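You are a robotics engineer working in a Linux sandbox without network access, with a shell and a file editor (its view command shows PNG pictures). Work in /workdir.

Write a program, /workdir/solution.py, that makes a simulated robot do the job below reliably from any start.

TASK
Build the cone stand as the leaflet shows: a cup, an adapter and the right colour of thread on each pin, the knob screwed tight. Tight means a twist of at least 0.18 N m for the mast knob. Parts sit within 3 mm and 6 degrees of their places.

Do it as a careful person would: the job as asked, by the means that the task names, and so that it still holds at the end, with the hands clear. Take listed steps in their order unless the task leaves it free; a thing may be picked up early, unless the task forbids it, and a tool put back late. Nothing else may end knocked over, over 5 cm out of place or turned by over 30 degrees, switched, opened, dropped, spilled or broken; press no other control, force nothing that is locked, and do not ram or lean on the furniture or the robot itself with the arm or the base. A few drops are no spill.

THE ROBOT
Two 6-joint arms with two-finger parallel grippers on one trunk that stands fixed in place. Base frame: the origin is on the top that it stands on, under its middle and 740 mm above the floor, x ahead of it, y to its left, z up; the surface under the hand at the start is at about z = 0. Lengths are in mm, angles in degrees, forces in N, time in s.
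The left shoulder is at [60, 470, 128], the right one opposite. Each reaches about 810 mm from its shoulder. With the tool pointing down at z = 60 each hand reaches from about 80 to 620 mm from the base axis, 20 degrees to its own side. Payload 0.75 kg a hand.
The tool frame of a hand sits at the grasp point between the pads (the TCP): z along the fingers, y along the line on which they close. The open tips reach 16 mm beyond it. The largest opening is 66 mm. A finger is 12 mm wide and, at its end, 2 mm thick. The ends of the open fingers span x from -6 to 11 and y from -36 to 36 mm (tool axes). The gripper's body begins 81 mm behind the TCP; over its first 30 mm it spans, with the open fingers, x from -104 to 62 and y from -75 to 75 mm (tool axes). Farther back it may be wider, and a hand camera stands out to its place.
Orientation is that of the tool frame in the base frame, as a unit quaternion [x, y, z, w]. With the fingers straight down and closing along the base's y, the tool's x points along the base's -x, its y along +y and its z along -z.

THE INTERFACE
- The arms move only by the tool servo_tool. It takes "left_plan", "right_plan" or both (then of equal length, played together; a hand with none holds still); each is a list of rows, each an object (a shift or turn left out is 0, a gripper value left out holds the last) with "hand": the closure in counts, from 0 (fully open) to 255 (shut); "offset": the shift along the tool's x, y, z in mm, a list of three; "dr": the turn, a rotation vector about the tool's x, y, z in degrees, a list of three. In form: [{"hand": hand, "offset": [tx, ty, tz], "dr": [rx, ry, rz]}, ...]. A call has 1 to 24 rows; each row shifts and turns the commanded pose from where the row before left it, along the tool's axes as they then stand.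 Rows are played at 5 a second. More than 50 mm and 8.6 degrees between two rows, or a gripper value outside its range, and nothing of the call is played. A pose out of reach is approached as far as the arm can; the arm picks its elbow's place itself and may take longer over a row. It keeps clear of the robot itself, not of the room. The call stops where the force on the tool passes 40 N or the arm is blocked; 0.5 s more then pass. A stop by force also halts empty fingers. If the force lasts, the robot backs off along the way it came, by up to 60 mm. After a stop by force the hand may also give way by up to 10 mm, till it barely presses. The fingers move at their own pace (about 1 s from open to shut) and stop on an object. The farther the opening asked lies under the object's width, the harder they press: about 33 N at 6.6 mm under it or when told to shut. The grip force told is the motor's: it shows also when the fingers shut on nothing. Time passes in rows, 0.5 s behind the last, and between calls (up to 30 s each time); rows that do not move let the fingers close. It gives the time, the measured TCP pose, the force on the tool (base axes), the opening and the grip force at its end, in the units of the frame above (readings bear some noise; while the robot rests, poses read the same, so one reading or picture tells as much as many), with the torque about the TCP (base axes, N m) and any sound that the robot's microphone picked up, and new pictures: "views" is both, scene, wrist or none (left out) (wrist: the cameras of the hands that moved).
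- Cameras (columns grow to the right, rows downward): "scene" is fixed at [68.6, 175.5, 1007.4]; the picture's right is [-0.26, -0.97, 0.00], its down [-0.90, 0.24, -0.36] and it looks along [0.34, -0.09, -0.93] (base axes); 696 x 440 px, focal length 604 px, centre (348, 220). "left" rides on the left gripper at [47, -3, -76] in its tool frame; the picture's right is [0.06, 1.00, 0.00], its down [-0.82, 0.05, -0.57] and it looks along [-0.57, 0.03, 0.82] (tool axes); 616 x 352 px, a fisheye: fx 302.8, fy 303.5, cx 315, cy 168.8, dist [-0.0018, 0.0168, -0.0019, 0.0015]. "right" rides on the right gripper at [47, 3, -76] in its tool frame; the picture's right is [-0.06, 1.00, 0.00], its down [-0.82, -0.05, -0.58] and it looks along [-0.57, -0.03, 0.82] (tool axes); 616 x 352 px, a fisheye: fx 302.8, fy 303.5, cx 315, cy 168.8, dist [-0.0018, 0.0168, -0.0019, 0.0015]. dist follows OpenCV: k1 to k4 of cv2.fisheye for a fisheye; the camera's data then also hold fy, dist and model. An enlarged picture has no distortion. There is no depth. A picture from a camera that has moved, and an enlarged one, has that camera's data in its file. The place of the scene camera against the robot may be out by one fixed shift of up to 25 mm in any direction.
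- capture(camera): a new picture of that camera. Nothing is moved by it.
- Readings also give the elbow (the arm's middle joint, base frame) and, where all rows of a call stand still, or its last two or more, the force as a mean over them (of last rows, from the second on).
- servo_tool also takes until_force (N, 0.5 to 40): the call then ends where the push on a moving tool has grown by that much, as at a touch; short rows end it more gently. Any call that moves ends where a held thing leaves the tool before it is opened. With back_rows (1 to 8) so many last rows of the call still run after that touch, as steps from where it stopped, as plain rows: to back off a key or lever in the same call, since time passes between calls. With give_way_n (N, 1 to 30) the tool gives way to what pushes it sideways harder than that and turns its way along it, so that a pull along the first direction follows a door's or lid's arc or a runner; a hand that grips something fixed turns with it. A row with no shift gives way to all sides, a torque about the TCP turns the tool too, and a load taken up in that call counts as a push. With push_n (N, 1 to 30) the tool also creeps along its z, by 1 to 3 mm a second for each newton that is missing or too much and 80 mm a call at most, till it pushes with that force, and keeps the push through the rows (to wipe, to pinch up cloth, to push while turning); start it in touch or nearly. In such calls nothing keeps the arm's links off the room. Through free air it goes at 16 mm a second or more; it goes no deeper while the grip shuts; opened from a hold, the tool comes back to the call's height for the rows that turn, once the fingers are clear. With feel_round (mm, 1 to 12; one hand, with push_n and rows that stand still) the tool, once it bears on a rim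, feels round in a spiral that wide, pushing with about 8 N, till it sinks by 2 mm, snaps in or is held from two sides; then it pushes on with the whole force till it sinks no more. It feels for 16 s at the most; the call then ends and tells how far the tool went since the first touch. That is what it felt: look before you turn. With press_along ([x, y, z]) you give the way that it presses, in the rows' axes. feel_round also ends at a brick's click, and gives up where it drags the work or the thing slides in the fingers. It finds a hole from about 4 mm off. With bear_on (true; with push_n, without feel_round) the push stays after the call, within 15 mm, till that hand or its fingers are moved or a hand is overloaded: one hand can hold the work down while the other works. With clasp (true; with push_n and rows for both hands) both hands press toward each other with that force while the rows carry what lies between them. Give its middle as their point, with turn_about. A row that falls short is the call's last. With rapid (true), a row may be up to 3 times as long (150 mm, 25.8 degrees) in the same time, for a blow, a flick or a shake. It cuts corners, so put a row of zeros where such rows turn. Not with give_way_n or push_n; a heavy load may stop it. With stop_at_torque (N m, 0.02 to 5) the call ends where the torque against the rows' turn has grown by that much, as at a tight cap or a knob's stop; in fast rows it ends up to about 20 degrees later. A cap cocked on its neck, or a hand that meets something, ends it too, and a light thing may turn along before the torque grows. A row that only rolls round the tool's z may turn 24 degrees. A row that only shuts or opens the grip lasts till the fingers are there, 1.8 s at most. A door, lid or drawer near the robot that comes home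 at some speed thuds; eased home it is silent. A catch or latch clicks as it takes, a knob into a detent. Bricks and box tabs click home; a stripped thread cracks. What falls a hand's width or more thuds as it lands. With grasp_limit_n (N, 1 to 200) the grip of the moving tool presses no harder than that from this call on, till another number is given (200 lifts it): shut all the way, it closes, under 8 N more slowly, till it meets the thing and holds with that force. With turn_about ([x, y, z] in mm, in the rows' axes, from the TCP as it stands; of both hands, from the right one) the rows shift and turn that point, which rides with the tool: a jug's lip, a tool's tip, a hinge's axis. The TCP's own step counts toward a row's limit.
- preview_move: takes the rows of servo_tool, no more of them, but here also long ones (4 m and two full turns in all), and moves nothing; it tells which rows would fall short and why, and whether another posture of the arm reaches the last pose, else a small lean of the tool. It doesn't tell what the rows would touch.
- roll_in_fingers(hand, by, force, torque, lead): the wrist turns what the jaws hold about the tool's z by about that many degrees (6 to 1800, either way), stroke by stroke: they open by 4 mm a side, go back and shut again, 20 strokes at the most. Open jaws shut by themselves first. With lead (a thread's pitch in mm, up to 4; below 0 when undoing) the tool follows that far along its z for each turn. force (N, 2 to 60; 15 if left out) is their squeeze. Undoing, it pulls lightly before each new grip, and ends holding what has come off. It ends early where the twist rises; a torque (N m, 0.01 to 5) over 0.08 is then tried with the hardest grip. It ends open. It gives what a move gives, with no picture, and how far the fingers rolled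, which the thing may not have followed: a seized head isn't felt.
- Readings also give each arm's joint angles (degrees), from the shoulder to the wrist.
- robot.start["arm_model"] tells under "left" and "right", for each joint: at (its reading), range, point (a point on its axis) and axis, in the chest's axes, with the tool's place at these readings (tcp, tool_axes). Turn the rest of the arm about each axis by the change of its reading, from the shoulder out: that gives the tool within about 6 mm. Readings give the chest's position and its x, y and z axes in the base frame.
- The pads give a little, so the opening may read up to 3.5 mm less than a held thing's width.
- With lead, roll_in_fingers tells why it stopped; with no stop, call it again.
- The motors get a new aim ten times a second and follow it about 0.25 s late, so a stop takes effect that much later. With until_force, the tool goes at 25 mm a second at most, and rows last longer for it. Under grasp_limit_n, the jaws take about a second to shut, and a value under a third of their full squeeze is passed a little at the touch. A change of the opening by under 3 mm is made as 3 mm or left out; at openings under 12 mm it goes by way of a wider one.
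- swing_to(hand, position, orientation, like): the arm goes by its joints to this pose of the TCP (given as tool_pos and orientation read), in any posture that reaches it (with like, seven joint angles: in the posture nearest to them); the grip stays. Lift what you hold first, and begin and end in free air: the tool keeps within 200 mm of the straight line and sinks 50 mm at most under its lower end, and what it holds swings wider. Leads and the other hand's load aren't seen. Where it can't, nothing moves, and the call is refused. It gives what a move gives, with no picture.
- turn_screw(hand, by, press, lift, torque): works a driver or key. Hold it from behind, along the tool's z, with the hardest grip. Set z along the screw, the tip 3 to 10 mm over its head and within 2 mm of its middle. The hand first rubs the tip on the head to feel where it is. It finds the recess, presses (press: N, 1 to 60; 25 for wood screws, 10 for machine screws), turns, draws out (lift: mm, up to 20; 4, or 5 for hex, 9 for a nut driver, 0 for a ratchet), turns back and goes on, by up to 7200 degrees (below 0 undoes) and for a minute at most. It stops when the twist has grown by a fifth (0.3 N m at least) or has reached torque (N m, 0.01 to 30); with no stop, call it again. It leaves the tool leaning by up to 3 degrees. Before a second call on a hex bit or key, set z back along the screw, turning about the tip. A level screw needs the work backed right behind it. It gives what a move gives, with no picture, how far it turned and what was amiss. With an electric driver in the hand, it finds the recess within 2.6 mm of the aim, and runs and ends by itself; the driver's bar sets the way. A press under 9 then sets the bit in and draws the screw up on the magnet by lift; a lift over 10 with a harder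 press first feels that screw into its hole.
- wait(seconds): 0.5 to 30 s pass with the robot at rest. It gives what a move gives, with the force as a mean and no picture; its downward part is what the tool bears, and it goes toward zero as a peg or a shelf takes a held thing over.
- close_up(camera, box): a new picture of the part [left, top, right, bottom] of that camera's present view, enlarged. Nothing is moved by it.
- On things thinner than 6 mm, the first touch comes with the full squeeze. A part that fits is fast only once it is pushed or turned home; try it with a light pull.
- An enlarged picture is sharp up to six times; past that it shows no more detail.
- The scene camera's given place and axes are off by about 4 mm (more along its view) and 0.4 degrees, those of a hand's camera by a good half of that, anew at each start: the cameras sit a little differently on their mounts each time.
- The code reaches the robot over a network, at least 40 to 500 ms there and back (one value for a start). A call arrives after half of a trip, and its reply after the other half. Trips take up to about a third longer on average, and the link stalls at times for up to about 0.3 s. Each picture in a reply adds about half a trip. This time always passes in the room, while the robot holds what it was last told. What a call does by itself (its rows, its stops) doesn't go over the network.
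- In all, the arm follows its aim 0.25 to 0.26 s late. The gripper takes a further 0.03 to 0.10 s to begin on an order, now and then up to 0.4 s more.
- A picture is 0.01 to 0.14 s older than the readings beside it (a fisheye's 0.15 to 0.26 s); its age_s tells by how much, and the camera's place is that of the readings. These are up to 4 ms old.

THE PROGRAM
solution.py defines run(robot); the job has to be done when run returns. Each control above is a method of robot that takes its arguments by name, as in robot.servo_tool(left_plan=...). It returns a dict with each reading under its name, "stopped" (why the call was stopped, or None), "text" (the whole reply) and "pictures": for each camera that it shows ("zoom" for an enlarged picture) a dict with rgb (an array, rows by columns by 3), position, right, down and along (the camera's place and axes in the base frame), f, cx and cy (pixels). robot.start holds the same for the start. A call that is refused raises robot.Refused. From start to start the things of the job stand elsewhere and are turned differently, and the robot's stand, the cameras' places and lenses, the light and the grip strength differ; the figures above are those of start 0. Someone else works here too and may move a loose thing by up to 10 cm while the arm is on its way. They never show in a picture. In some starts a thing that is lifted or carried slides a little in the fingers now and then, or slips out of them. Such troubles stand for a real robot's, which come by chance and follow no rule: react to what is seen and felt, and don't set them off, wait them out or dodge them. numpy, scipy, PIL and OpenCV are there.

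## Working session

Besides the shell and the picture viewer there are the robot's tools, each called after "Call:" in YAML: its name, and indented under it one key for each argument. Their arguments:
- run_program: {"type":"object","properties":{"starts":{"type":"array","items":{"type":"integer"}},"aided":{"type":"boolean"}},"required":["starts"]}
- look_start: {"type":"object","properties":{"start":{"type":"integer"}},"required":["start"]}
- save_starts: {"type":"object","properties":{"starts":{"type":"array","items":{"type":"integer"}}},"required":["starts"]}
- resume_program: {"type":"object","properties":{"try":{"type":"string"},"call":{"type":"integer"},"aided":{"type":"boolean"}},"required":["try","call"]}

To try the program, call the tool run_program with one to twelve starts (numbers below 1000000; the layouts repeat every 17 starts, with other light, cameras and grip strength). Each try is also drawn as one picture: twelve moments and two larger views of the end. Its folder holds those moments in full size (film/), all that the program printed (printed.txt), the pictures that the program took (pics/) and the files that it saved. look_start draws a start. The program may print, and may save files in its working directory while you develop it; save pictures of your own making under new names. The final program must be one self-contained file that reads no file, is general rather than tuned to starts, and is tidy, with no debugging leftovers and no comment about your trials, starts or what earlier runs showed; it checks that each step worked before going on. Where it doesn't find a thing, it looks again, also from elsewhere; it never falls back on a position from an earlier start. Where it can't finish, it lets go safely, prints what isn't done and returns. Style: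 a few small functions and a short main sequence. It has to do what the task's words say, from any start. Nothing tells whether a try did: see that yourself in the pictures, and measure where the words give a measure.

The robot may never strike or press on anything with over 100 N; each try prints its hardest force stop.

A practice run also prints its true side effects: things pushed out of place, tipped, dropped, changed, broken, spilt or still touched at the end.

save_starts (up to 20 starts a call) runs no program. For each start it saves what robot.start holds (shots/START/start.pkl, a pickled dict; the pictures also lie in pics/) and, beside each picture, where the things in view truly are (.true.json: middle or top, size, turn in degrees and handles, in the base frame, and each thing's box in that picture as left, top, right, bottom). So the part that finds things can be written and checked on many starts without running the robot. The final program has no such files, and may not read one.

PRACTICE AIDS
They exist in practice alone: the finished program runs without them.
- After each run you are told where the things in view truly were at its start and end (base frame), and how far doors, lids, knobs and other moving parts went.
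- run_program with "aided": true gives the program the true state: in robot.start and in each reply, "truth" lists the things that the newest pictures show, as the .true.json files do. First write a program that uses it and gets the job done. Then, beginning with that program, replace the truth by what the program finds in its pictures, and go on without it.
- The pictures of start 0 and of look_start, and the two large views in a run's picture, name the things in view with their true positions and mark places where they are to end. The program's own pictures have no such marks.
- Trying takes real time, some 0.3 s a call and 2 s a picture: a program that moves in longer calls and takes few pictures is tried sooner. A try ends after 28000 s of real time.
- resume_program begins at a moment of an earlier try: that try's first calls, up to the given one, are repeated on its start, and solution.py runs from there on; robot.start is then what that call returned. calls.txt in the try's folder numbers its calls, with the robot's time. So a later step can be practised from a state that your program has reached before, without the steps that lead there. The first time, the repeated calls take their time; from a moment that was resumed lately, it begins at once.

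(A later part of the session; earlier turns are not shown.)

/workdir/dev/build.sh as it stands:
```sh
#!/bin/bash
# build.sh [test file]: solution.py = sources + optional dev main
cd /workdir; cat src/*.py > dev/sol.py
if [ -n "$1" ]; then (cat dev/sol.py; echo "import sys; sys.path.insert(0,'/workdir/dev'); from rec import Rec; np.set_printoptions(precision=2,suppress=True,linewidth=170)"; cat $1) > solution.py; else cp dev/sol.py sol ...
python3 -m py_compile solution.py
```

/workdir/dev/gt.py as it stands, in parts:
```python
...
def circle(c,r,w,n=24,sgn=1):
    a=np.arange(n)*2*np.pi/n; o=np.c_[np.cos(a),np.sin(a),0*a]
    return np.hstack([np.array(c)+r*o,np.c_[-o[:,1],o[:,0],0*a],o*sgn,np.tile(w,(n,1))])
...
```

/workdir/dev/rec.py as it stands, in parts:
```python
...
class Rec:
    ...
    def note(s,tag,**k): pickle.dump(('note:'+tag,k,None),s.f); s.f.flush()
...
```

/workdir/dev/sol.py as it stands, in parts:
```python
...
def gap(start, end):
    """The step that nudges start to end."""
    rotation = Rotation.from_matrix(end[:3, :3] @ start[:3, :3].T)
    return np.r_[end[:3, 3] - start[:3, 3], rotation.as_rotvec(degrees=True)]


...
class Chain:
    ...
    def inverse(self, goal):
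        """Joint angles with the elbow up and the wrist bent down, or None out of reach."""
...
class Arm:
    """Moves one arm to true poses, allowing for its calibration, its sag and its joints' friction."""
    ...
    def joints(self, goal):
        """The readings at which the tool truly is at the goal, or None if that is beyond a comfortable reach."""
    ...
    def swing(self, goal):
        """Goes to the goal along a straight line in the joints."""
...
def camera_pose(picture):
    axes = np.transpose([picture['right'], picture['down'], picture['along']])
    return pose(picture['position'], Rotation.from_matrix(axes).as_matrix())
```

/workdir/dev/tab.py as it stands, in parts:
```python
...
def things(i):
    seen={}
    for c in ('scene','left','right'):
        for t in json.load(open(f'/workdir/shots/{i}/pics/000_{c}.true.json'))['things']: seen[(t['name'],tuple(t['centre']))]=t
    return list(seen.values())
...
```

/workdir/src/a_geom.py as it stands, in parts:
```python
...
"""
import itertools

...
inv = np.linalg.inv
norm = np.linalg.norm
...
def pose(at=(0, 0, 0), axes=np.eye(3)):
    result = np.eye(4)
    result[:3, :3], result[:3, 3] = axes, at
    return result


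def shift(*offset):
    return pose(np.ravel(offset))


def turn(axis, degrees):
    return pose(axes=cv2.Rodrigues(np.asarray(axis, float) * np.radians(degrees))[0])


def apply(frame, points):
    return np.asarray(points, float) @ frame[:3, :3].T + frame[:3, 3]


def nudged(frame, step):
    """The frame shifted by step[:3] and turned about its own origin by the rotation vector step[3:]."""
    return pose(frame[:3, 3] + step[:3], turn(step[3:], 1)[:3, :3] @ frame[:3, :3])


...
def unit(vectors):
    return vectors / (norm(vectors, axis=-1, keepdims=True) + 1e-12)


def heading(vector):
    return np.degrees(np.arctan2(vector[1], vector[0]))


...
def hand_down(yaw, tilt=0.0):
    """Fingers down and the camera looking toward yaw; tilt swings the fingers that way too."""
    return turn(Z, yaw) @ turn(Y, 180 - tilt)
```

View /tmp/m.png

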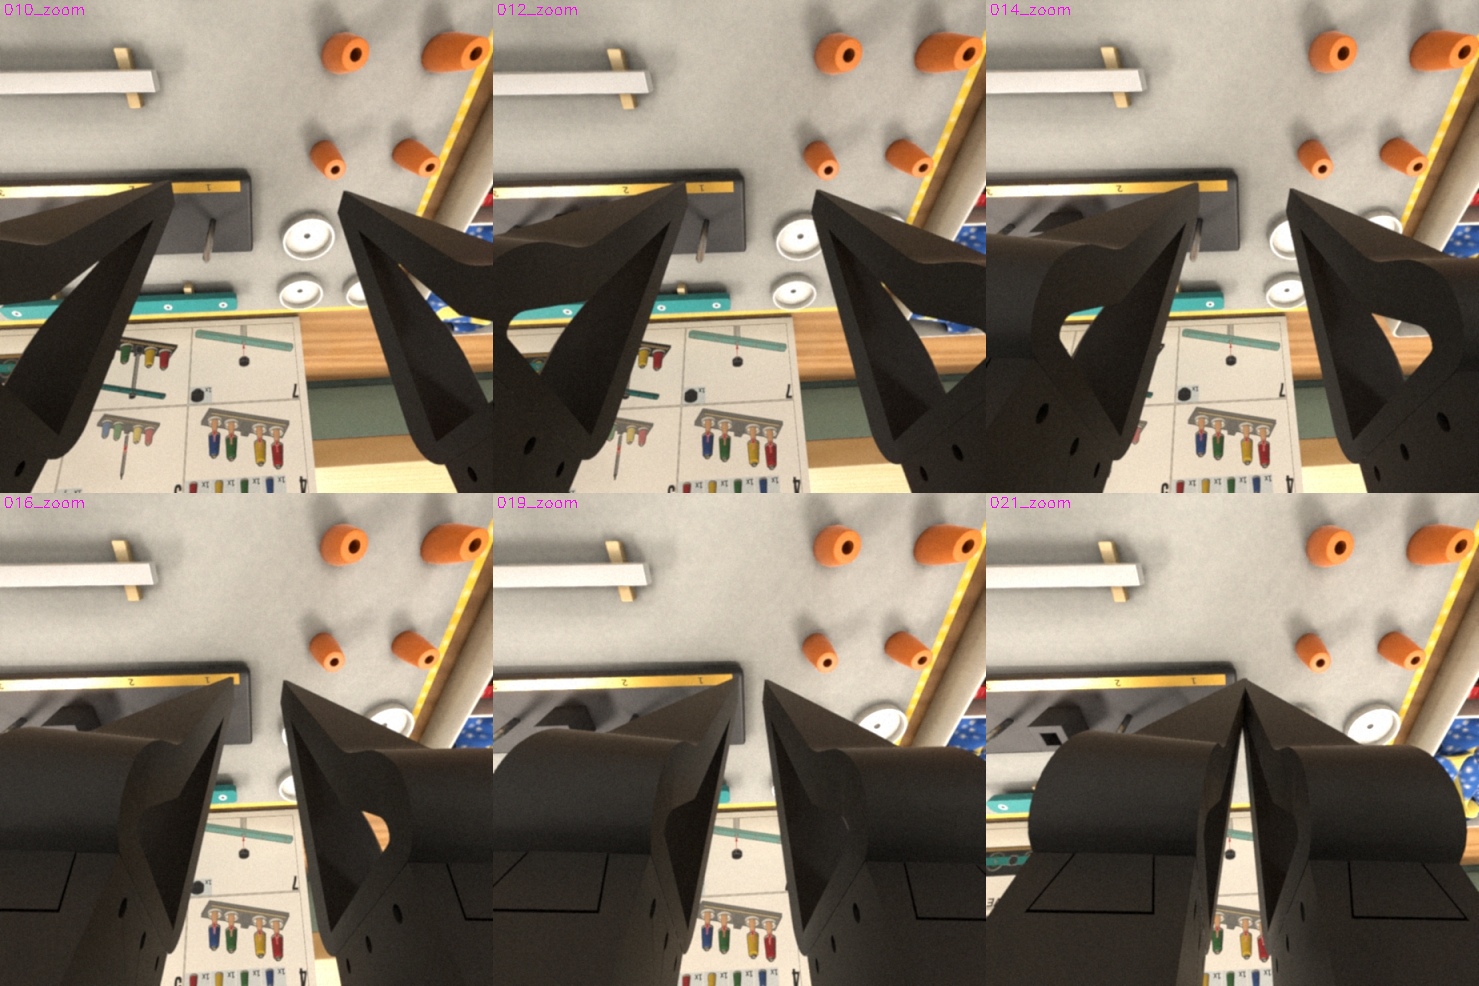

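```bash
cd /workdir; cat > src/c_shapes.py <<'E'

# ---------------------------------------------------------------- shapes

def block(xs, ys, zs):
    return np.array(list(itertools.product(xs, ys, zs)), float)


def lathe(*profile, x=0.0, sides=36):
    """The corners of a round piece, from pairs of radius and height."""
    angles = np.arange(sides) * 2 * np.pi / sides
    ring = np.c_[np.cos(angles), np.sin(angles)] * 2 / (1 + np.cos(np.pi / sides))
    return np.vstack([np.c_[ring * radius + (x, 0), np.full(sides, height)] for radius, height in profile])


def disc(radius, height, **options):
    return lathe((radius, height - 0.02), (radius, height), **options)


def patch(xs, ys, height):
    return block(xs, ys, (height - 0.02, height))


def edges(corners, tint, spacing, above=-1.0):
    """Rows along the edges of a convex piece: point, direction, both faces' normals and the tint it stands out in."""
    hull, rows = ConvexHull(corners), []
    for face, neighbours in enumerate(hull.neighbors):
        for k, other in enumerate(neighbours):
            first, second = hull.equations[[face, other], :3]
            a, b = corners[np.delete(hull.simplices[face], k)]
            if other > face and first @ second < 0.9999 and norm(b - a) > 0.3 and min(a[2], b[2]) > above:
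                count = int(np.ceil(norm(b - a) / spacing))
                rows += [[a + (b - a) * (i + 0.5) / count, unit(b - a), first, second, tint] for i in range(count)]
    return np.array(rows)


def skin(corners, spacing):
    """The corners of a convex piece, and points spread over its faces."""
    points = [corners]
    for triangle in corners[ConvexHull(corners).simplices]:
        n = int(np.ceil(norm(triangle - np.roll(triangle, 1, 0), axis=1).max() / spacing))
        points.append(np.array([(i, j, n - i - j) for i in range(n + 1) for j in range(n + 1 - i)]) @ triangle / n)
    points = np.vstack(points)
    return points[np.unique(np.round(points / spacing), axis=0, return_index=True)[1]]


class Shape:
    """Convex solids, which block the way and the sight, and outlines, which show in pictures."""

    def __init__(self, solids, outlines=()):
        self.planes = [np.unique(ConvexHull(corners).equations.round(5), axis=0) for corners in solids]
        self.skin = np.vstack([skin(corners, 7) for corners in solids])
        self.bounds = self.skin.min(0), self.skin.max(0)
        self.middle, self.radius = np.mean(self.bounds, 0), norm(np.ptp(self.skin, axis=0)) / 2
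        self.edges = np.vstack([edges(*outline) for outline in outlines]) if outlines else None


class Thing:
    """A shape at a place."""

    def __init__(self, shape, place):
        self.shape, self.pose = shape, place

    @property
    def middle(self):
        return apply(self.pose, self.shape.middle)

    def distance(self, points, most=25.0):
        """About how far the nearest of the points is from the thing."""
        local = apply(inv(self.pose), points)
        low, high = self.shape.bounds
        local = local[((local > low - most) & (local < high + most)).all(1)]
        return min((local @ planes[:, :3].T + planes[:, 3]).max(1).min(initial=most) for planes in self.shape.planes)

    def hides(self, points, eye, margin):
        """Which of the points the thing, grown by the margin, hides from the eye."""
        points, eye = apply(inv(self.pose), points), apply(inv(self.pose), eye)
        near = norm(np.cross(unit(points - eye), self.shape.middle - eye), axis=1) < self.shape.radius + 3
        hidden = np.zeros(len(points), bool)
        for planes in self.shape.planes if near.any() else ():
            height = points[near] @ planes[:, :3].T + planes[:, 3] - margin
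            sinking = (points[near] - eye) @ planes[:, :3].T + 1e-9
            enters = np.where(sinking > 0, height / sinking, 0).max(1, initial=0)
            leaves = np.where(sinking < 0, height / sinking, 1).min(1, initial=1)
            hidden[near] |= enters < leaves
        return hidden


@functools.cache
def gripper(width):
    """The hand in the tool frame, at a whole number of millimetres of opening."""
    finger = np.vstack([block((-6, 6), (0, 2), [16]), block((-28, 28), (1.5, 25), (-48, -58)), block((-24, 24), (2, 27), [-82])])
    bracket = np.vstack([block([-106], (-28, 28), (-83, -118)), block([-25], (-28, 28), (-102, -152))])
    return Shape([(finger + Y * width / 2) * (1, side, 1) for side in (-1, 1)] + [
        block((-26, 26), (-77, 77), (-81, -113)), block((30, 64), (-14, 14), (-79, -113)), bracket,
        block((-42, 42), (-44, 44), (-113, -230))])
E
cat > src/d_parts.py <<'E'

# ---------------------------------------------------------------- the kit

LIGHT, YELLOW, TEAL, ORANGE = np.array([[.33, .34, .33], [.7, .3, -1], [-1, .6, .4], [.8, -.5, -.3]])
THREADS = dict(red=(.8, -.8, 0), yellow=(.3, .6, -.9), green=(-.8, .9, -.1), blue=(-.7, -.2, .9))  # pins 1 to 4
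PINS = (-114, -52, 52, 114)
MAT_TOP, PLATE_TOP, SOCKET_TOP, PIN_TOP, CUP_FLOOR, MAST_SHOULDER, BAR_TOP = 8, 12, 42, 68, 3, 170, 9


def kit(D):
    ball = lathe(*[(np.cos(a), np.sin(a)) for a in np.radians(np.arange(-80, 81, 20))], sides=12)
    r = D['r']
    plate = (block((r - D['bl'], D['bl'] - r), (r - D['bw'], D['bw'] - r), (r, D['zt'] - r))[:, None] + r * ball).reshape(-1, 3)
    base = Shape([block((-148, 148), (-38, 38), (2, D['zt'] - .3)), block((-12.5, 12.5), (-12.5, 12.5), (12, D['hz']))]
                 + [lathe((3, 12), (3, PIN_TOP - 2), x=x, sides=8) for x in PINS],
                 [(plate, -LIGHT, 7, 6), (patch((-D['sl'], D['sl']), (D['sy0'], D['sy1']), D['zt']), (.7, .3, 0), 4.5),
                  (patch((-D['hh'], D['hh']), (-D['hh'], D['hh']), D['hz']), -LIGHT, 2)])
    mat = Shape([block((-157.5, 157.5), (-317.5, 317.5), (0, MAT_TOP))],
                [(patch((-D['mx'], D['mx']), (-D['my'], D['my']), D['mz']), -YELLOW, 10)])
    cup = Shape([lathe((25.5, 0), (25.5, CUP_FLOOR), sides=16)],
                [(disc(D['cr'], D['cz'], sides=60), LIGHT, 9), (disc(D['chr'], D['chz'], sides=16), -LIGHT, 9)])
    body = lathe((D['ar0'], D['az0']), (D['ar1'], D['az1']), (D['ar2'], D['az2']))
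    adapter = Shape([body], [(body, ORANGE, 2.5), (disc(D['ahr'], D['az3'], sides=16), (-.8, -.2, 0), 9)])
    thread = lathe((D['tr0'], D['tz0']), (D['tr1'], D['tz1']), (D['tr2'], D['tz2']))
    cones = {name: Shape([thread, lathe((20.5, 0), (20.5, 3)), lathe((9.5, 58), (9, 66), sides=12)],
                         [(thread, tint, 3.5), (disc(D['thr'], 66, sides=12), -LIGHT, 9)]) for name, tint in THREADS.items()}
    grip = lathe((D['kr'], D['kz0']), (D['kr'], D['kz1']), (D['kr2'], 16), sides=48)
    hub = lathe((D['khr'], 0), (D['khr'], D['kz0']), sides=24)
    knob = Shape([grip, hub], [(grip, -LIGHT, 2.5), (hub, -LIGHT, 2.5)])
    w, s = D['mw'], D['ms']
    post, spigot = block((-w, w), (-w, w), (0, D['ml'])), block((-s, s), (-s, s), (D['ml'], D['ml2']))
    stud = lathe((D['mr'], D['ml2']), (D['mr'], D['ml3']), sides=12)
    mast = Shape([post, spigot, stud], [(post, 0 * LIGHT, 3), (spigot, 0 * LIGHT, 2), (stud, 0 * LIGHT, 2)])
    plank = np.vstack([block((-D['bx'], D['bx']), (-D['by'], D['by']), (0, D['bz'])), block((-129, 129), (-D['be'], D['be']), (0, D['bz']))])
    bar = Shape([plank], [(plank, TEAL, 6), (patch((-D['bh'], D['bh']), (-D['bh'], D['bh']), D['bz']), -LIGHT, 1.5)]
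                + [(disc(D['er'], D['ez'], x=x, sides=16), -TEAL, 9) for x in (-D['e2'], -D['e1'], D['e1'], D['e2'])])
    return dict(base=base, mat=mat, cup=cup, adapter=adapter, knob=knob, mast=mast, bar=bar, **cones)


DIMS = dict(r=3.5, bl=150, bw=40, zt=12.3, hz=42.5, hh=6.25, sl=140.5, sy0=-37.9, sy1=-28.6, mx=151.8, my=311.5, mz=8,
            cr=25.5, cz=11, chr=3.4, chz=3, ar0=10.6, az0=0.3, ar1=11, az1=14, ar2=8, az2=35.7, ahr=3.5, az3=36,
            tr0=19, tz0=5, tr1=16, tz1=55, tr2=10, tz2=61, thr=6.5, kr=13, kz0=6, kz1=15, kr2=12, khr=7,
            mw=6, ms=4, ml=170, ml2=178, mr=2.5, ml3=188, bx=122, by=11, be=5, bz=9, bh=4.3, er=4.5, ez=9, e1=52, e2=114)
SHAPES = kit(DIMS)
E
cat > src/e_vision.py <<'E'

# ---------------------------------------------------------------- seeing

class View:
    """An undistorted picture from a hand's camera, taking in so many millimetres round a point."""

    def __init__(self, arm, point, radius):
        fisheye = arm.robot.start['pictures'][arm.side]
        rows, columns = fisheye['rgb'].shape[:2]
        ray = apply(inv(arm.tool() @ arm.mount), point)
        half = np.clip(fisheye['f'] * np.arctan2(radius, norm(ray)), 55, 235)
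        spot = unit(ray[:2]) * fisheye['f'] * np.arctan2(norm(ray[:2]), ray[2]) + (fisheye['cx'], fisheye['cy'])
        spot = np.clip(spot, (half + 1, 41), (columns - half - 1, rows - 41))
        box = np.r_[spot - (half, 40), spot + (half, 40)].astype(int).tolist()
        self.read(arm, arm.robot.close_up(camera=arm.side, box=box)['pictures']['zoom'])

    def read(self, arm, picture):
        self.arm, self.rgb, self.f, self.centre = arm, picture['rgb'], picture['f'], np.array([picture['cx'], picture['cy']])
        self.q, self.hand = arm.chain.inverse(camera_pose(picture) @ inv(arm.nominal_mount)), gripper(round(arm.width))

    @property
    def tool(self):
        return self.arm.tool(self.q)

    @property
    def camera(self):
        return self.tool @ self.arm.mount

    def pixels(self, rays):
        return rays[..., :2] / np.maximum(rays[..., 2:], 1e-3) * self.f + self.centre

    def shows(self, points, things=(), finger_margin=1.0):
        """Which points lie in the picture, in front of the fingers and the things."""
        camera = self.camera
        pixels = self.pixels(apply(inv(camera), points))
        shown = ((pixels > 3) & (pixels < np.array(self.rgb.shape[1::-1]) - 4)).all(1)
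        for thing, margin in [(Thing(self.hand, self.tool), finger_margin)] + [(thing, -0.3) for thing in things]:
            shown[shown] = ~thing.hides(points[shown], camera[:3, 3], margin)
        return shown

    def colours(self, pixels):
        return cv2.remap(self.rgb, pixels.astype(np.float32), None, cv2.INTER_LINEAR, borderMode=cv2.BORDER_REPLICATE).astype(float)


class Trace:
    """The edges in a view that lie within reach (pixels) of a thing's outline."""

    def __init__(self, view, thing, things, reach, finger_margin=1.0):
        self.view, self.thing = view, thing
        frame, rows = self.frame(), thing.shape.edges
        facing = np.einsum('ni,nki->nk', inv(frame)[:3, 3] - rows[:, 0], rows[:, 2:4]) > 0
        rows = rows[facing[:, 0] != facing[:, 1]]
        rows = rows[view.shows(apply(thing.pose, rows[:, 0]), {thing, *things}, finger_margin)]
        self.expected, self.points, self.normals, self.levels = len(rows), rows[:0, 0], np.zeros((0, 2)), np.zeros(0)
        if not len(rows):
            return
        rays = apply(frame, rows[:, 0])
        across = np.cross(rows[:, 1] @ frame[:3, :3].T, rays)
        across *= np.sign((across * ((rows[:, 2] + rows[:, 3]) @ frame[:3, :3].T)).sum(1))[:, None]
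        pixels, normals = view.pixels(rays), unit(across[:, :2])
        steps = np.arange(-reach - 2, reach + 2.1, 0.5)
        line = pixels[:, None] + steps[:, None] * normals[:, None]
        profile = np.mean([view.colours(line + normals[:, None, ::-1] * (side, -side)) for side in (-2, -1, 0, 1, 2)], 0)
        fall = (profile[:, :-6] + profile[:, 1:-5] + profile[:, 2:-4] - profile[:, 4:-2] - profile[:, 5:-1] - profile[:, 6:]) / 3
        fall = np.where(rows[:, 4].any(1)[:, None], (fall * rows[:, None, 4]).sum(-1), abs(fall @ LIGHT))
        before, peak, after, steps = fall[:, :-2], fall[:, 1:-1], fall[:, 2:], steps[4:-4]
        merit = np.where((peak >= before) & (peak > after), peak, 0) * np.exp(-(steps / reach) ** 2)
        best = np.arange(len(rows)), merit.argmax(1)
        offsets = steps[best[1]] + 0.25 * (before - after)[best] / np.minimum((before - 2 * peak + after)[best], -1e-6)
        found = (merit[best] > 0) & (peak[best] > 4.5)
        self.points, self.normals = rows[found, 0], normals[found]
        self.levels = ((pixels * normals).sum(1) + offsets)[found]

    def frame(self):
        return inv(self.view.camera) @ self.thing.pose

    def misses(self):
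        """How far each edge found lies off the outline, in pixels."""
        return (self.view.pixels(apply(self.frame(), self.points)) * self.normals).sum(1) - self.levels


def solve(sights, things, assign, spread, reaches, state=None, **options):
    """Fits the unknowns that assign() sets, spread about zero, to the edges of (view, thing) pairs; gives the last traces."""
    state = np.zeros(len(spread)) if state is None else state
    for reach in reaches:
        assign(state)
        traces = [Trace(view, thing, things, reach, **options) for view, thing in sights]
        misses, slopes = np.concatenate([trace.misses() for trace in traces]), []
        for step in np.eye(len(state)) * 0.01:
            assign(state + step)
            slopes.append((np.concatenate([trace.misses() for trace in traces]) - misses) / 0.01)
        slopes, step = np.transpose(slopes), np.zeros(len(state))
        for width in np.geomspace(reach, reach / 4, 5):
            weights = 1 / (reach ** 2 / 4) / (1 + ((misses + slopes @ step) / width) ** 2) ** 2
            step = -np.linalg.solve((slopes.T * weights) @ slopes + np.diag(spread ** -2.0),
                                    (slopes.T * weights) @ misses + state / spread ** 2)
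        state += step
    assign(state)
    return traces


def agreement(traces):
    """The share of the outline in sight that has an edge right on it."""
    hits = sum((abs(trace.misses()) < 0.8 + trace.view.f * 0.25 / norm(trace.frame()[:3, 3])).sum() for trace in traces)
    return hits / (sum(trace.expected for trace in traces) + 8)


def refine(thing, views, things, spread, reaches=(16, 10, 6, 4, 3), axes=np.eye(3), **options):
    """Moves the thing to where the views show it; spread holds the doubt about its place and turn along the axes."""
    pivot, start = pose(thing.middle, axes), thing.pose

    def assign(state):
        thing.pose = pivot @ nudged(np.eye(4), state) @ inv(pivot) @ start
    return agreement(solve([(view, thing) for view in views], things, assign, np.array(spread, float), reaches, **options))


def blobs(views, tint, height, size, count):
    """The likeliest places on the table of a patch of this tint and size, as flat poses."""
    grid = np.dstack(np.meshgrid(np.arange(80, 700, 3.0), np.arange(-420, 580, 3.0)))
    points = np.c_[grid.reshape(-1, 2), np.full(grid[..., 0].size, height)]
    total, weight = 0, 0
    for view in views:
        rays = apply(inv(view.camera), points)
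        share = (view.shows(points, finger_margin=2) * (300 / norm(rays, axis=1)) ** 4).reshape(grid.shape[:2])
        total, weight = total + share * (view.colours(view.pixels(rays).reshape(grid.shape)) @ tint), weight + share
    chart = np.where(weight > 0, total / (weight + 1e-9), np.median(total[weight > 0] / weight[weight > 0]))
    half, border = np.array(size) / 2, np.clip(min(size) / 2, 7, 20)
    yaws = np.arange(0, 180, 3) if size[0] > size[1] else [0]
    span = np.arange(-(n := int(norm(half + border) / 3)), n + 1) * 3
    scores = []
    for yaw in yaws:
        local = abs(np.dstack(np.meshgrid(span, span)) @ turn(Z, yaw)[:2, :2])
        beyond = (local - half).max(2) if size[0] > size[1] else norm(local, axis=2) - half[0]
        inside, around = beyond < 0, (beyond >= 0) & (beyond < border)
        scores.append(cv2.filter2D(chart, -1, inside / inside.sum() - around / around.sum()))
    best, turns, found = np.max(scores, 0) * (weight > 0), np.argmax(scores, 0), []
    for _ in range(count):
        spot = np.unravel_index(best.argmax(), best.shape)
        found.append(shift(*grid[spot], 0) @ turn(Z, yaws[turns[spot]]))
        best[norm(grid - grid[spot], axis=2) < max(30, min(size) * 0.8)] = -np.inf
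    return found
E
sed -i 's/^import itertools/import functools\nimport itertools/' src/a_geom.py
cat > dev/x2.py <<'E'
def eye_pose(point, yaw, tilt, distance):
    R=hand_down(yaw,tilt)
    return shift(np.array(point)-apply(R,np.array([47,0,-76])+distance*np.array([-.4,0,.917])))@R
def run(robot):
    robot=Rec(robot); L,R=Arm(robot,'left'),Arm(robot,'right')
    dy={12:-50,15:-100}.get(DEVSTART(robot),0)
    def view(A,p,yaw,tilt,d,rs,tag):
        p=np.array(p,float)+[0,dy,0]; G=eye_pose(p,yaw,tilt,d)
        if A.joints(G) is None: print('no',p,yaw,tilt,d); return
        A.swing(G)
        for r in rs: robot.note('view',side=A.side,name=tag); View(A,p,r)
    R.swing(shift(230,-400,250)@hand_down(30))
    for p,yaw,tilt,d in [((377,150,8),-60,-10,380),((360,330,8),-10,-20,350),((377,150,8),0,-15,330),((377,100,8),-90,10,280),((377,230,8),-130,-10,240),((377,200,8),20,15,260),
                         ((330,200,8),150,-5,260),((300,60,8),-120,-10,280),((420,330,8),60,0,260),((300,330,8),-160,5,260),((377,150,20),-85,0,220),((377,230,20),-90,0,200),((377,60,20),-90,0,200)]:
        view(L,p,yaw,tilt,d,[d*.95],'cal')
    for p,yaw,tilt,d,rs in [((377,150,45),-20,25,190,[45,110]),((377,150,45),-100,-15,180,[45]),((377,264,45),-20,25,190,[50,110]),((377,264,45),-100,-15,190,[50]),((377,36,45),-50,25,200,[50,110]),
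                     ((405,355,14),0,-15,170,[40,80,160]),((405,355,14),-70,25,190,[40,160]),((322,360,26),0,-15,180,[33,160]),((322,360,26),-70,30,190,[33,160]),
                     ((267,65,24),-30,-10,170,[35,160]),((267,65,24),-90,25,180,[35]),((267,230,24),-30,-10,170,[35,160]),((267,230,24),-90,20,180,[35]),((267,150,24),0,20,220,[130]),
                     ((487,150,24),-70,10,190,[35,150]),((487,250,24),-70,10,190,[45,150])]:
        view(L,p,yaw,tilt,d,rs,'part')
    L.swing(shift(230,400,250)@hand_down(-30))
    for p,yaw,tilt,d in [((400,-100,8),50,-10,380),((377,60,8),70,15,350),((450,-180,8),0,-15,330),((300,-50,8),110,0,300),((377,0,8),40,20,280),((300,-150,8),170,-10,280),((500,-130,8),60,5,280),((330,-200,8),-40,0,280)]:
        view(R,p,yaw,tilt,d,[d*.95],'cal')
    for t in robot.start['truth']:
        if t['name'] in('mast knob','red embroidery cone','blue embroidery cone'):
            p=np.array(t['centre'])-[0,dy,0]; h=heading(p+[0,dy,0]-[60,-470,0])
            for yaw,tilt in ((h-25,0),(h+30,30)): view(R,p,yaw,tilt,215,[40 if 'knob' in t['name'] else 55,130],'part')
def DEVSTART(robot):
    import os; return int(os.getcwd().split('start')[-1])
E
dev/build.sh dev/x2.py; cd dev; time python3 -c "
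from sol import *
for k,s in SHAPES.items(): print(k,s.edges.shape,s.skin.shape,[len(p) for p in s.planes])
print(gripper(30).skin.shape)"
```

```text
base (974, 5, 3) (1212, 3) [6, 6, 10, 10, 10, 10]
mat (376, 5, 3) (8190, 3) [6]
cup (152, 5, 3) (61, 3) [18]
adapter (680, 5, 3) (62, 3) [74]
knob (504, 5, 3) (60, 3) [98, 26]
mast (392, 5, 3) (223, 3) [6, 6, 14]
bar (380, 5, 3) (367, 3) [10]
red (780, 5, 3) (233, 3) [74, 38, 14]
yellow (780, 5, 3) (233, 3) [74, 38, 14]
green (780, 5, 3) (233, 3) [74, 38, 14]
blue (780, 5, 3) (233, 3) [74, 38, 14]
(2809, 3)
real	0m0.897s
user	0m0.832s
sys	0m0.113s
```

Call:
run_program:
  starts: [0,12,14]
  aided: true

```text
start 0: the program ran to its end; ended at 196 s after 109 calls; force stops 0; side effects: none; picture: runs/009_start0/film.png
truly, at the start (base frame, mm): cone stand base middle [377.0, 150.0, 42.0], turned -90.0 degrees; spool cup middle [487.0, 355.0, 14.0], turned 90.0 degrees; cone adapter middle [322.0, 360.0, 26.0], turned 90.0 degrees; red embroidery cone middle [495.0, -225.0, 17.0], turned 168.0 degrees; spool cup middle [405.0, 355.0, 14.0], turned 90.0 degrees; cone adapter middle [254.0, 360.0, 26.0], turned 90.0 degrees; yellow embroidery cone middle [434.0, -40.0, 41.0], turned -78.0 degrees; spool cup middle [487.0, 435.0, 14.0], turned 90.0 degrees; cone adapter middle [322.0, 430.0, 26.0], turned 90.0 degrees; green embroidery cone middle [369.0, -119.0, 41.0], turned -89.0 degrees; spool cup middle [405.0, 435.0, 14.0], turned 90.0 degrees; cone adapter middle [254.0, 430.0, 26.0], turned 90.0 degrees; blue embroidery cone middle [367.0, -55.0, 41.0], turned 90.0 degrees; square mast middle [267.0, 146.0, 24.0], turned 127.0 degrees; thread guide bar middle [487.0, 150.0, 23.0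], turned -90.0 degrees; mast knob middle [297.0, -79.0, 16.0], turned 25.0 degrees
truly, at the end (base frame, mm): cone stand base middle [377.0, 150.0, 42.0], turned -90.0 degrees; spool cup middle [487.0, 355.0, 14.0], turned 90.0 degrees; cone adapter middle [322.0, 360.0, 26.0], turned 90.0 degrees; red embroidery cone middle [495.0, -225.0, 17.0], turned 168.0 degrees; spool cup middle [405.0, 355.0, 14.0], turned 90.0 degrees; cone adapter middle [254.0, 360.0, 26.0], turned 90.0 degrees; yellow embroidery cone middle [434.0, -40.0, 41.0], turned -78.0 degrees; spool cup middle [487.0, 435.0, 14.0], turned 90.0 degrees; cone adapter middle [322.0, 430.0, 26.0], turned 90.0 degrees; green embroidery cone middle [369.0, -119.0, 41.0], turned -89.0 degrees; spool cup middle [405.0, 435.0, 14.0], turned 90.0 degrees; cone adapter middle [254.0, 430.0, 26.0], turned 90.0 degrees; blue embroidery cone middle [367.0, -55.0, 41.0], turned 90.0 degrees; square mast middle [267.0, 146.0, 24.0], turned 127.0 degrees; thread guide bar middle [487.0, 150.0, 23.0], turned -90.0 degrees; mast knob middle [297.0, -79.0, 16.0], turned 25.0 degrees
no [ 400. -100.    8.] 50 -10 380
no [ 450. -180.    8.] 0 -15 330

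start 12: the program ran to its end; ended at 200 s after 111 calls; force stops 0; side effects: none; picture: runs/009_start12/film.png
truly, at the start (base frame, mm): cone stand base middle [377.0, 100.0, 42.0], turned -90.0 degrees; spool cup middle [487.0, 305.0, 14.0], turned 90.0 degrees; cone adapter middle [322.0, 310.0, 26.0], turned 90.0 degrees; red embroidery cone middle [514.0, -180.0, 41.0], turned -160.0 degrees; spool cup middle [405.0, 305.0, 14.0], turned 90.0 degrees; cone adapter middle [254.0, 310.0, 26.0], turned 90.0 degrees; yellow embroidery cone middle [432.0, -119.0, 41.0], turned -62.0 degrees; spool cup middle [487.0, 385.0, 14.0], turned 90.0 degrees; cone adapter middle [322.0, 380.0, 26.0], turned 90.0 degrees; green embroidery cone middle [370.0, -215.0, 41.0], turned -18.0 degrees; spool cup middle [405.0, 385.0, 14.0], turned 90.0 degrees; cone adapter middle [254.0, 380.0, 26.0], turned 90.0 degrees; blue embroidery cone middle [364.0, -119.0, 41.0], turned -27.0 degrees; square mast middle [267.0, 96.0, 24.0], turned 131.0 degrees; thread guide bar middle [487.0, 100.0, 23.0], turned -90.0 degrees; mast knob middle [259.0, -162.0, 16.0], turned -5.0 degrees
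truly, at the end (base frame, mm): cone stand base middle [377.0, 100.0, 42.0], turned -90.0 degrees; spool cup middle [487.0, 305.0, 14.0], turned 90.0 degrees; cone adapter middle [322.0, 310.0, 26.0], turned 90.0 degrees; red embroidery cone middle [514.0, -180.0, 41.0], turned -160.0 degrees; spool cup middle [405.0, 305.0, 14.0], turned 90.0 degrees; cone adapter middle [254.0, 310.0, 26.0], turned 90.0 degrees; yellow embroidery cone middle [432.0, -119.0, 41.0], turned -62.0 degrees; spool cup middle [487.0, 385.0, 14.0], turned 90.0 degrees; cone adapter middle [322.0, 380.0, 26.0], turned 90.0 degrees; green embroidery cone middle [370.0, -215.0, 41.0], turned -18.0 degrees; spool cup middle [405.0, 385.0, 14.0], turned 90.0 degrees; cone adapter middle [254.0, 380.0, 26.0], turned 90.0 degrees; blue embroidery cone middle [364.0, -119.0, 41.0], turned -27.0 degrees; square mast middle [267.0, 96.0, 24.0], turned 131.0 degrees; thread guide bar middle [487.0, 100.0, 23.0], turned -90.0 degrees; mast knob middle [259.0, -162.0, 16.0], turned -5.0 degrees
no [377. 100.   8.] -60 -10 380

start 14: the program ran to its end; ended at 199 s after 109 calls; force stops 0; side effects: none; picture: runs/009_start14/film.png
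truly, at the start (base frame, mm): cone stand base middle [377.0, 150.0, 42.0], turned -90.0 degrees; spool cup middle [487.0, 355.0, 14.0], turned 90.0 degrees; cone adapter middle [322.0, 360.0, 26.0], turned 90.0 degrees; red embroidery cone middle [489.0, -165.0, 41.0], turned 34.0 degrees; spool cup middle [405.0, 355.0, 14.0], turned 90.0 degrees; cone adapter middle [254.0, 360.0, 26.0], turned 90.0 degrees; yellow embroidery cone middle [487.0, -59.0, 41.0], turned -177.0 degrees; spool cup middle [487.0, 435.0, 14.0], turned 90.0 degrees; cone adapter middle [322.0, 430.0, 26.0], turned 90.0 degrees; green embroidery cone middle [372.0, -168.0, 41.0], turned 175.0 degrees; spool cup middle [405.0, 435.0, 14.0], turned 90.0 degrees; cone adapter middle [254.0, 430.0, 26.0], turned 90.0 degrees; blue embroidery cone middle [367.0, -55.0, 41.0], turned 90.0 degrees; square mast middle [267.0, 146.0, 24.0], turned 137.0 degrees; thread guide bar middle [487.0, 150.0, 23.0], turned -90.0 degrees; mast knob middle [191.0, 46.0, 13.0], turned 102.0 degrees
truly, at the end (base frame, mm): cone stand base middle [377.0, 150.0, 42.0], turned -90.0 degrees; spool cup middle [487.0, 355.0, 14.0], turned 90.0 degrees; cone adapter middle [322.0, 360.0, 26.0], turned 90.0 degrees; red embroidery cone middle [489.0, -165.0, 41.0], turned 34.0 degrees; spool cup middle [405.0, 355.0, 14.0], turned 90.0 degrees; cone adapter middle [254.0, 360.0, 26.0], turned 90.0 degrees; yellow embroidery cone middle [487.0, -59.0, 41.0], turned -177.0 degrees; spool cup middle [487.0, 435.0, 14.0], turned 90.0 degrees; cone adapter middle [322.0, 430.0, 26.0], turned 90.0 degrees; green embroidery cone middle [372.0, -168.0, 41.0], turned 175.0 degrees; spool cup middle [405.0, 435.0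, 14.0], turned 90.0 degrees; cone adapter middle [254.0, 430.0, 26.0], turned 90.0 degrees; blue embroidery cone middle [367.0, -55.0, 41.0], turned 90.0 degrees; square mast middle [267.0, 146.0, 24.0], turned 137.0 degrees; thread guide bar middle [487.0, 150.0, 23.0], turned -90.0 degrees; mast knob middle [191.0, 46.0, 13.0], turned 102.0 degrees
no [ 400. -100.    8.] 50 -10 380
no [ 450. -180.    8.] 0 -15 330
```

```bash
cd /workdir/dev; cat > off.py <<'E'
"""dev: offline replay helpers"""
import sys,time,pickle; sys.path.insert(0,'/workdir/dev')
import sol; from sol import *; from rec import read; import tab
np.set_printoptions(precision=2,suppress=True,linewidth=170)
class FakeRobot:
    def __init__(s,start): s.start=start
def load(run):
    L=read(f'/workdir/runs/{run}/rec.pkl'); rb=FakeRobot(L[0][2]); arms={s:Arm(rb,s) for s in('left','right')}; views=[]; tag=None; n=0
    for name,k,r in L[1:]:
        if name.startswith('note'):
            if name=='note:view': tag=k.get('name')
            continue
        n+=1
        if name=='close_up' and k['camera']!='scene':
            v=View.__new__(View); v.read(arms[k['camera']],r['pictures']['zoom']); v.tag=tag; v.n=n; v.side=k['camera']; views.append(v)
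        elif 'left_tool_pos' in r:
            for a in arms.values(): a.reply=r
    return arms,views
def overlay(view,things,others=(),reach=3,sc=1,fingers=False,**o):
    im=cv2.resize(view.rgb[...,::-1],None,fx=sc,fy=sc,interpolation=cv2.INTER_CUBIC)
    dot=lambda p,c,r=14: cv2.circle(im,tuple(int(v) for v in ((p+.5)*sc-.5)*16),r,c,-1,cv2.LINE_AA,4)
    for t in things:
        fr=inv(view.camera)@t.pose; rows=t.shape.edges; f=np.einsum('ni,nki->nk',inv(fr)[:3,3]-rows[:,0],rows[:,2:4])>0; rows=rows[f[:,0]!=f[:,1]]
        rows=rows[view.shows(apply(t.pose,rows[:,0]),{t,*others},**o)]
        for p in view.pixels(apply(fr,rows[:,0])): dot(p,(0,0,255))
        tr=Trace(view,t,others,reach,**o)
        for p,m in zip(view.pixels(apply(fr,tr.points)),tr.misses()):
            if abs(m)<1: dot(p,(0,255,0))
    if fingers:
        P=apply(inv(view.camera)@view.tool,view.hand.skin); P=P[P[:,2]>3]
        for p in view.pixels(P):
            if abs(p).max()<2000: dot(p,(255,0,255),10)
    cv2.putText(im,str(getattr(view,'n','')),(3,16),0,.6,(255,0,255),2)
    return im
def mont(ims,cols,path='/tmp/m.png',sc=1):
    ims=[cv2.resize(i,None,fx=sc,fy=sc,interpolation=cv2.INTER_AREA) for i in ims]; h=max(i.shape[0] for i in ims); w=max(i.shape[1] for i in ims)
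    M=np.zeros((-(-len(ims)//cols)*h,cols*w,3),np.uint8)
    for k,i in enumerate(ims): M[k//cols*h:k//cols*h+i.shape[0],k%cols*w:k%cols*w+i.shape[1]]=i
    cv2.imwrite(path,M)
E
cat > t7.py <<'E'
from off import *
arms,V=load(sys.argv[1]); print([(v.rgb.shape[0],v.f) for v in V][:20])
C=[v for v in V if v.tag=='cal' and v.side=='left']; A=arms['left']
t=time.time(); b=blobs(C[:1],-LIGHT,18,(300,80),3); print(time.time()-t,[(p[:2,3],heading(p[:3,0])) for p in b])
SP=np.r_[3,3,3,.5,.5,.5,[2.5]*6,2.5,2.5,2.5,.3,.3,.3]
best=[]
for flip in (0,180):
    base=Thing(SHAPES['base'],shift(0,0,8)@b[0]@turn(Z,flip)); s=refine(base,C[:1],[],[30,30,20,5,5,10],(24,16,10,6,4,3)); print(flip,s,base.pose[:3,3],gap(np.eye(4),base.pose)[3:]); best.append((s,base))
base=max(best,key=lambda x:x[0])[1]
mont([overlay(C[0],[base],fingers=True)]+[overlay(v,[base]) for v in C[1:8]],4,sc=.7)
E
python3 t7.py 009_start0
```

```text
[(616, 312.3), (616, 311.8), (616, 311.9), (616, 310.4), (616, 307.9), (616, 311.7), (616, 309.5), (616, 312.5), (616, 313.6), (616, 310.9), (616, 311.2), (616, 309.5), (616, 314.5), (616, 1258.0), (616, 509.5), (616, 1197.9), (616, 1121.9), (616, 509.0), (616, 1123.7), (616, 1181.5)]
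0.5052931308746338 [(array([365., 144.]), np.float64(93.0)), (array([371.,  54.]), np.float64(93.0)), (array([362., 210.]), np.float64(93.0))]
0 0.3024054982817869 [371.73 143.3    7.82] [-3.92 -1.86 95.35]
180 0.9635627530364372 [366.77 143.32   8.43] [ -3.01   1.01 -87.81]
```

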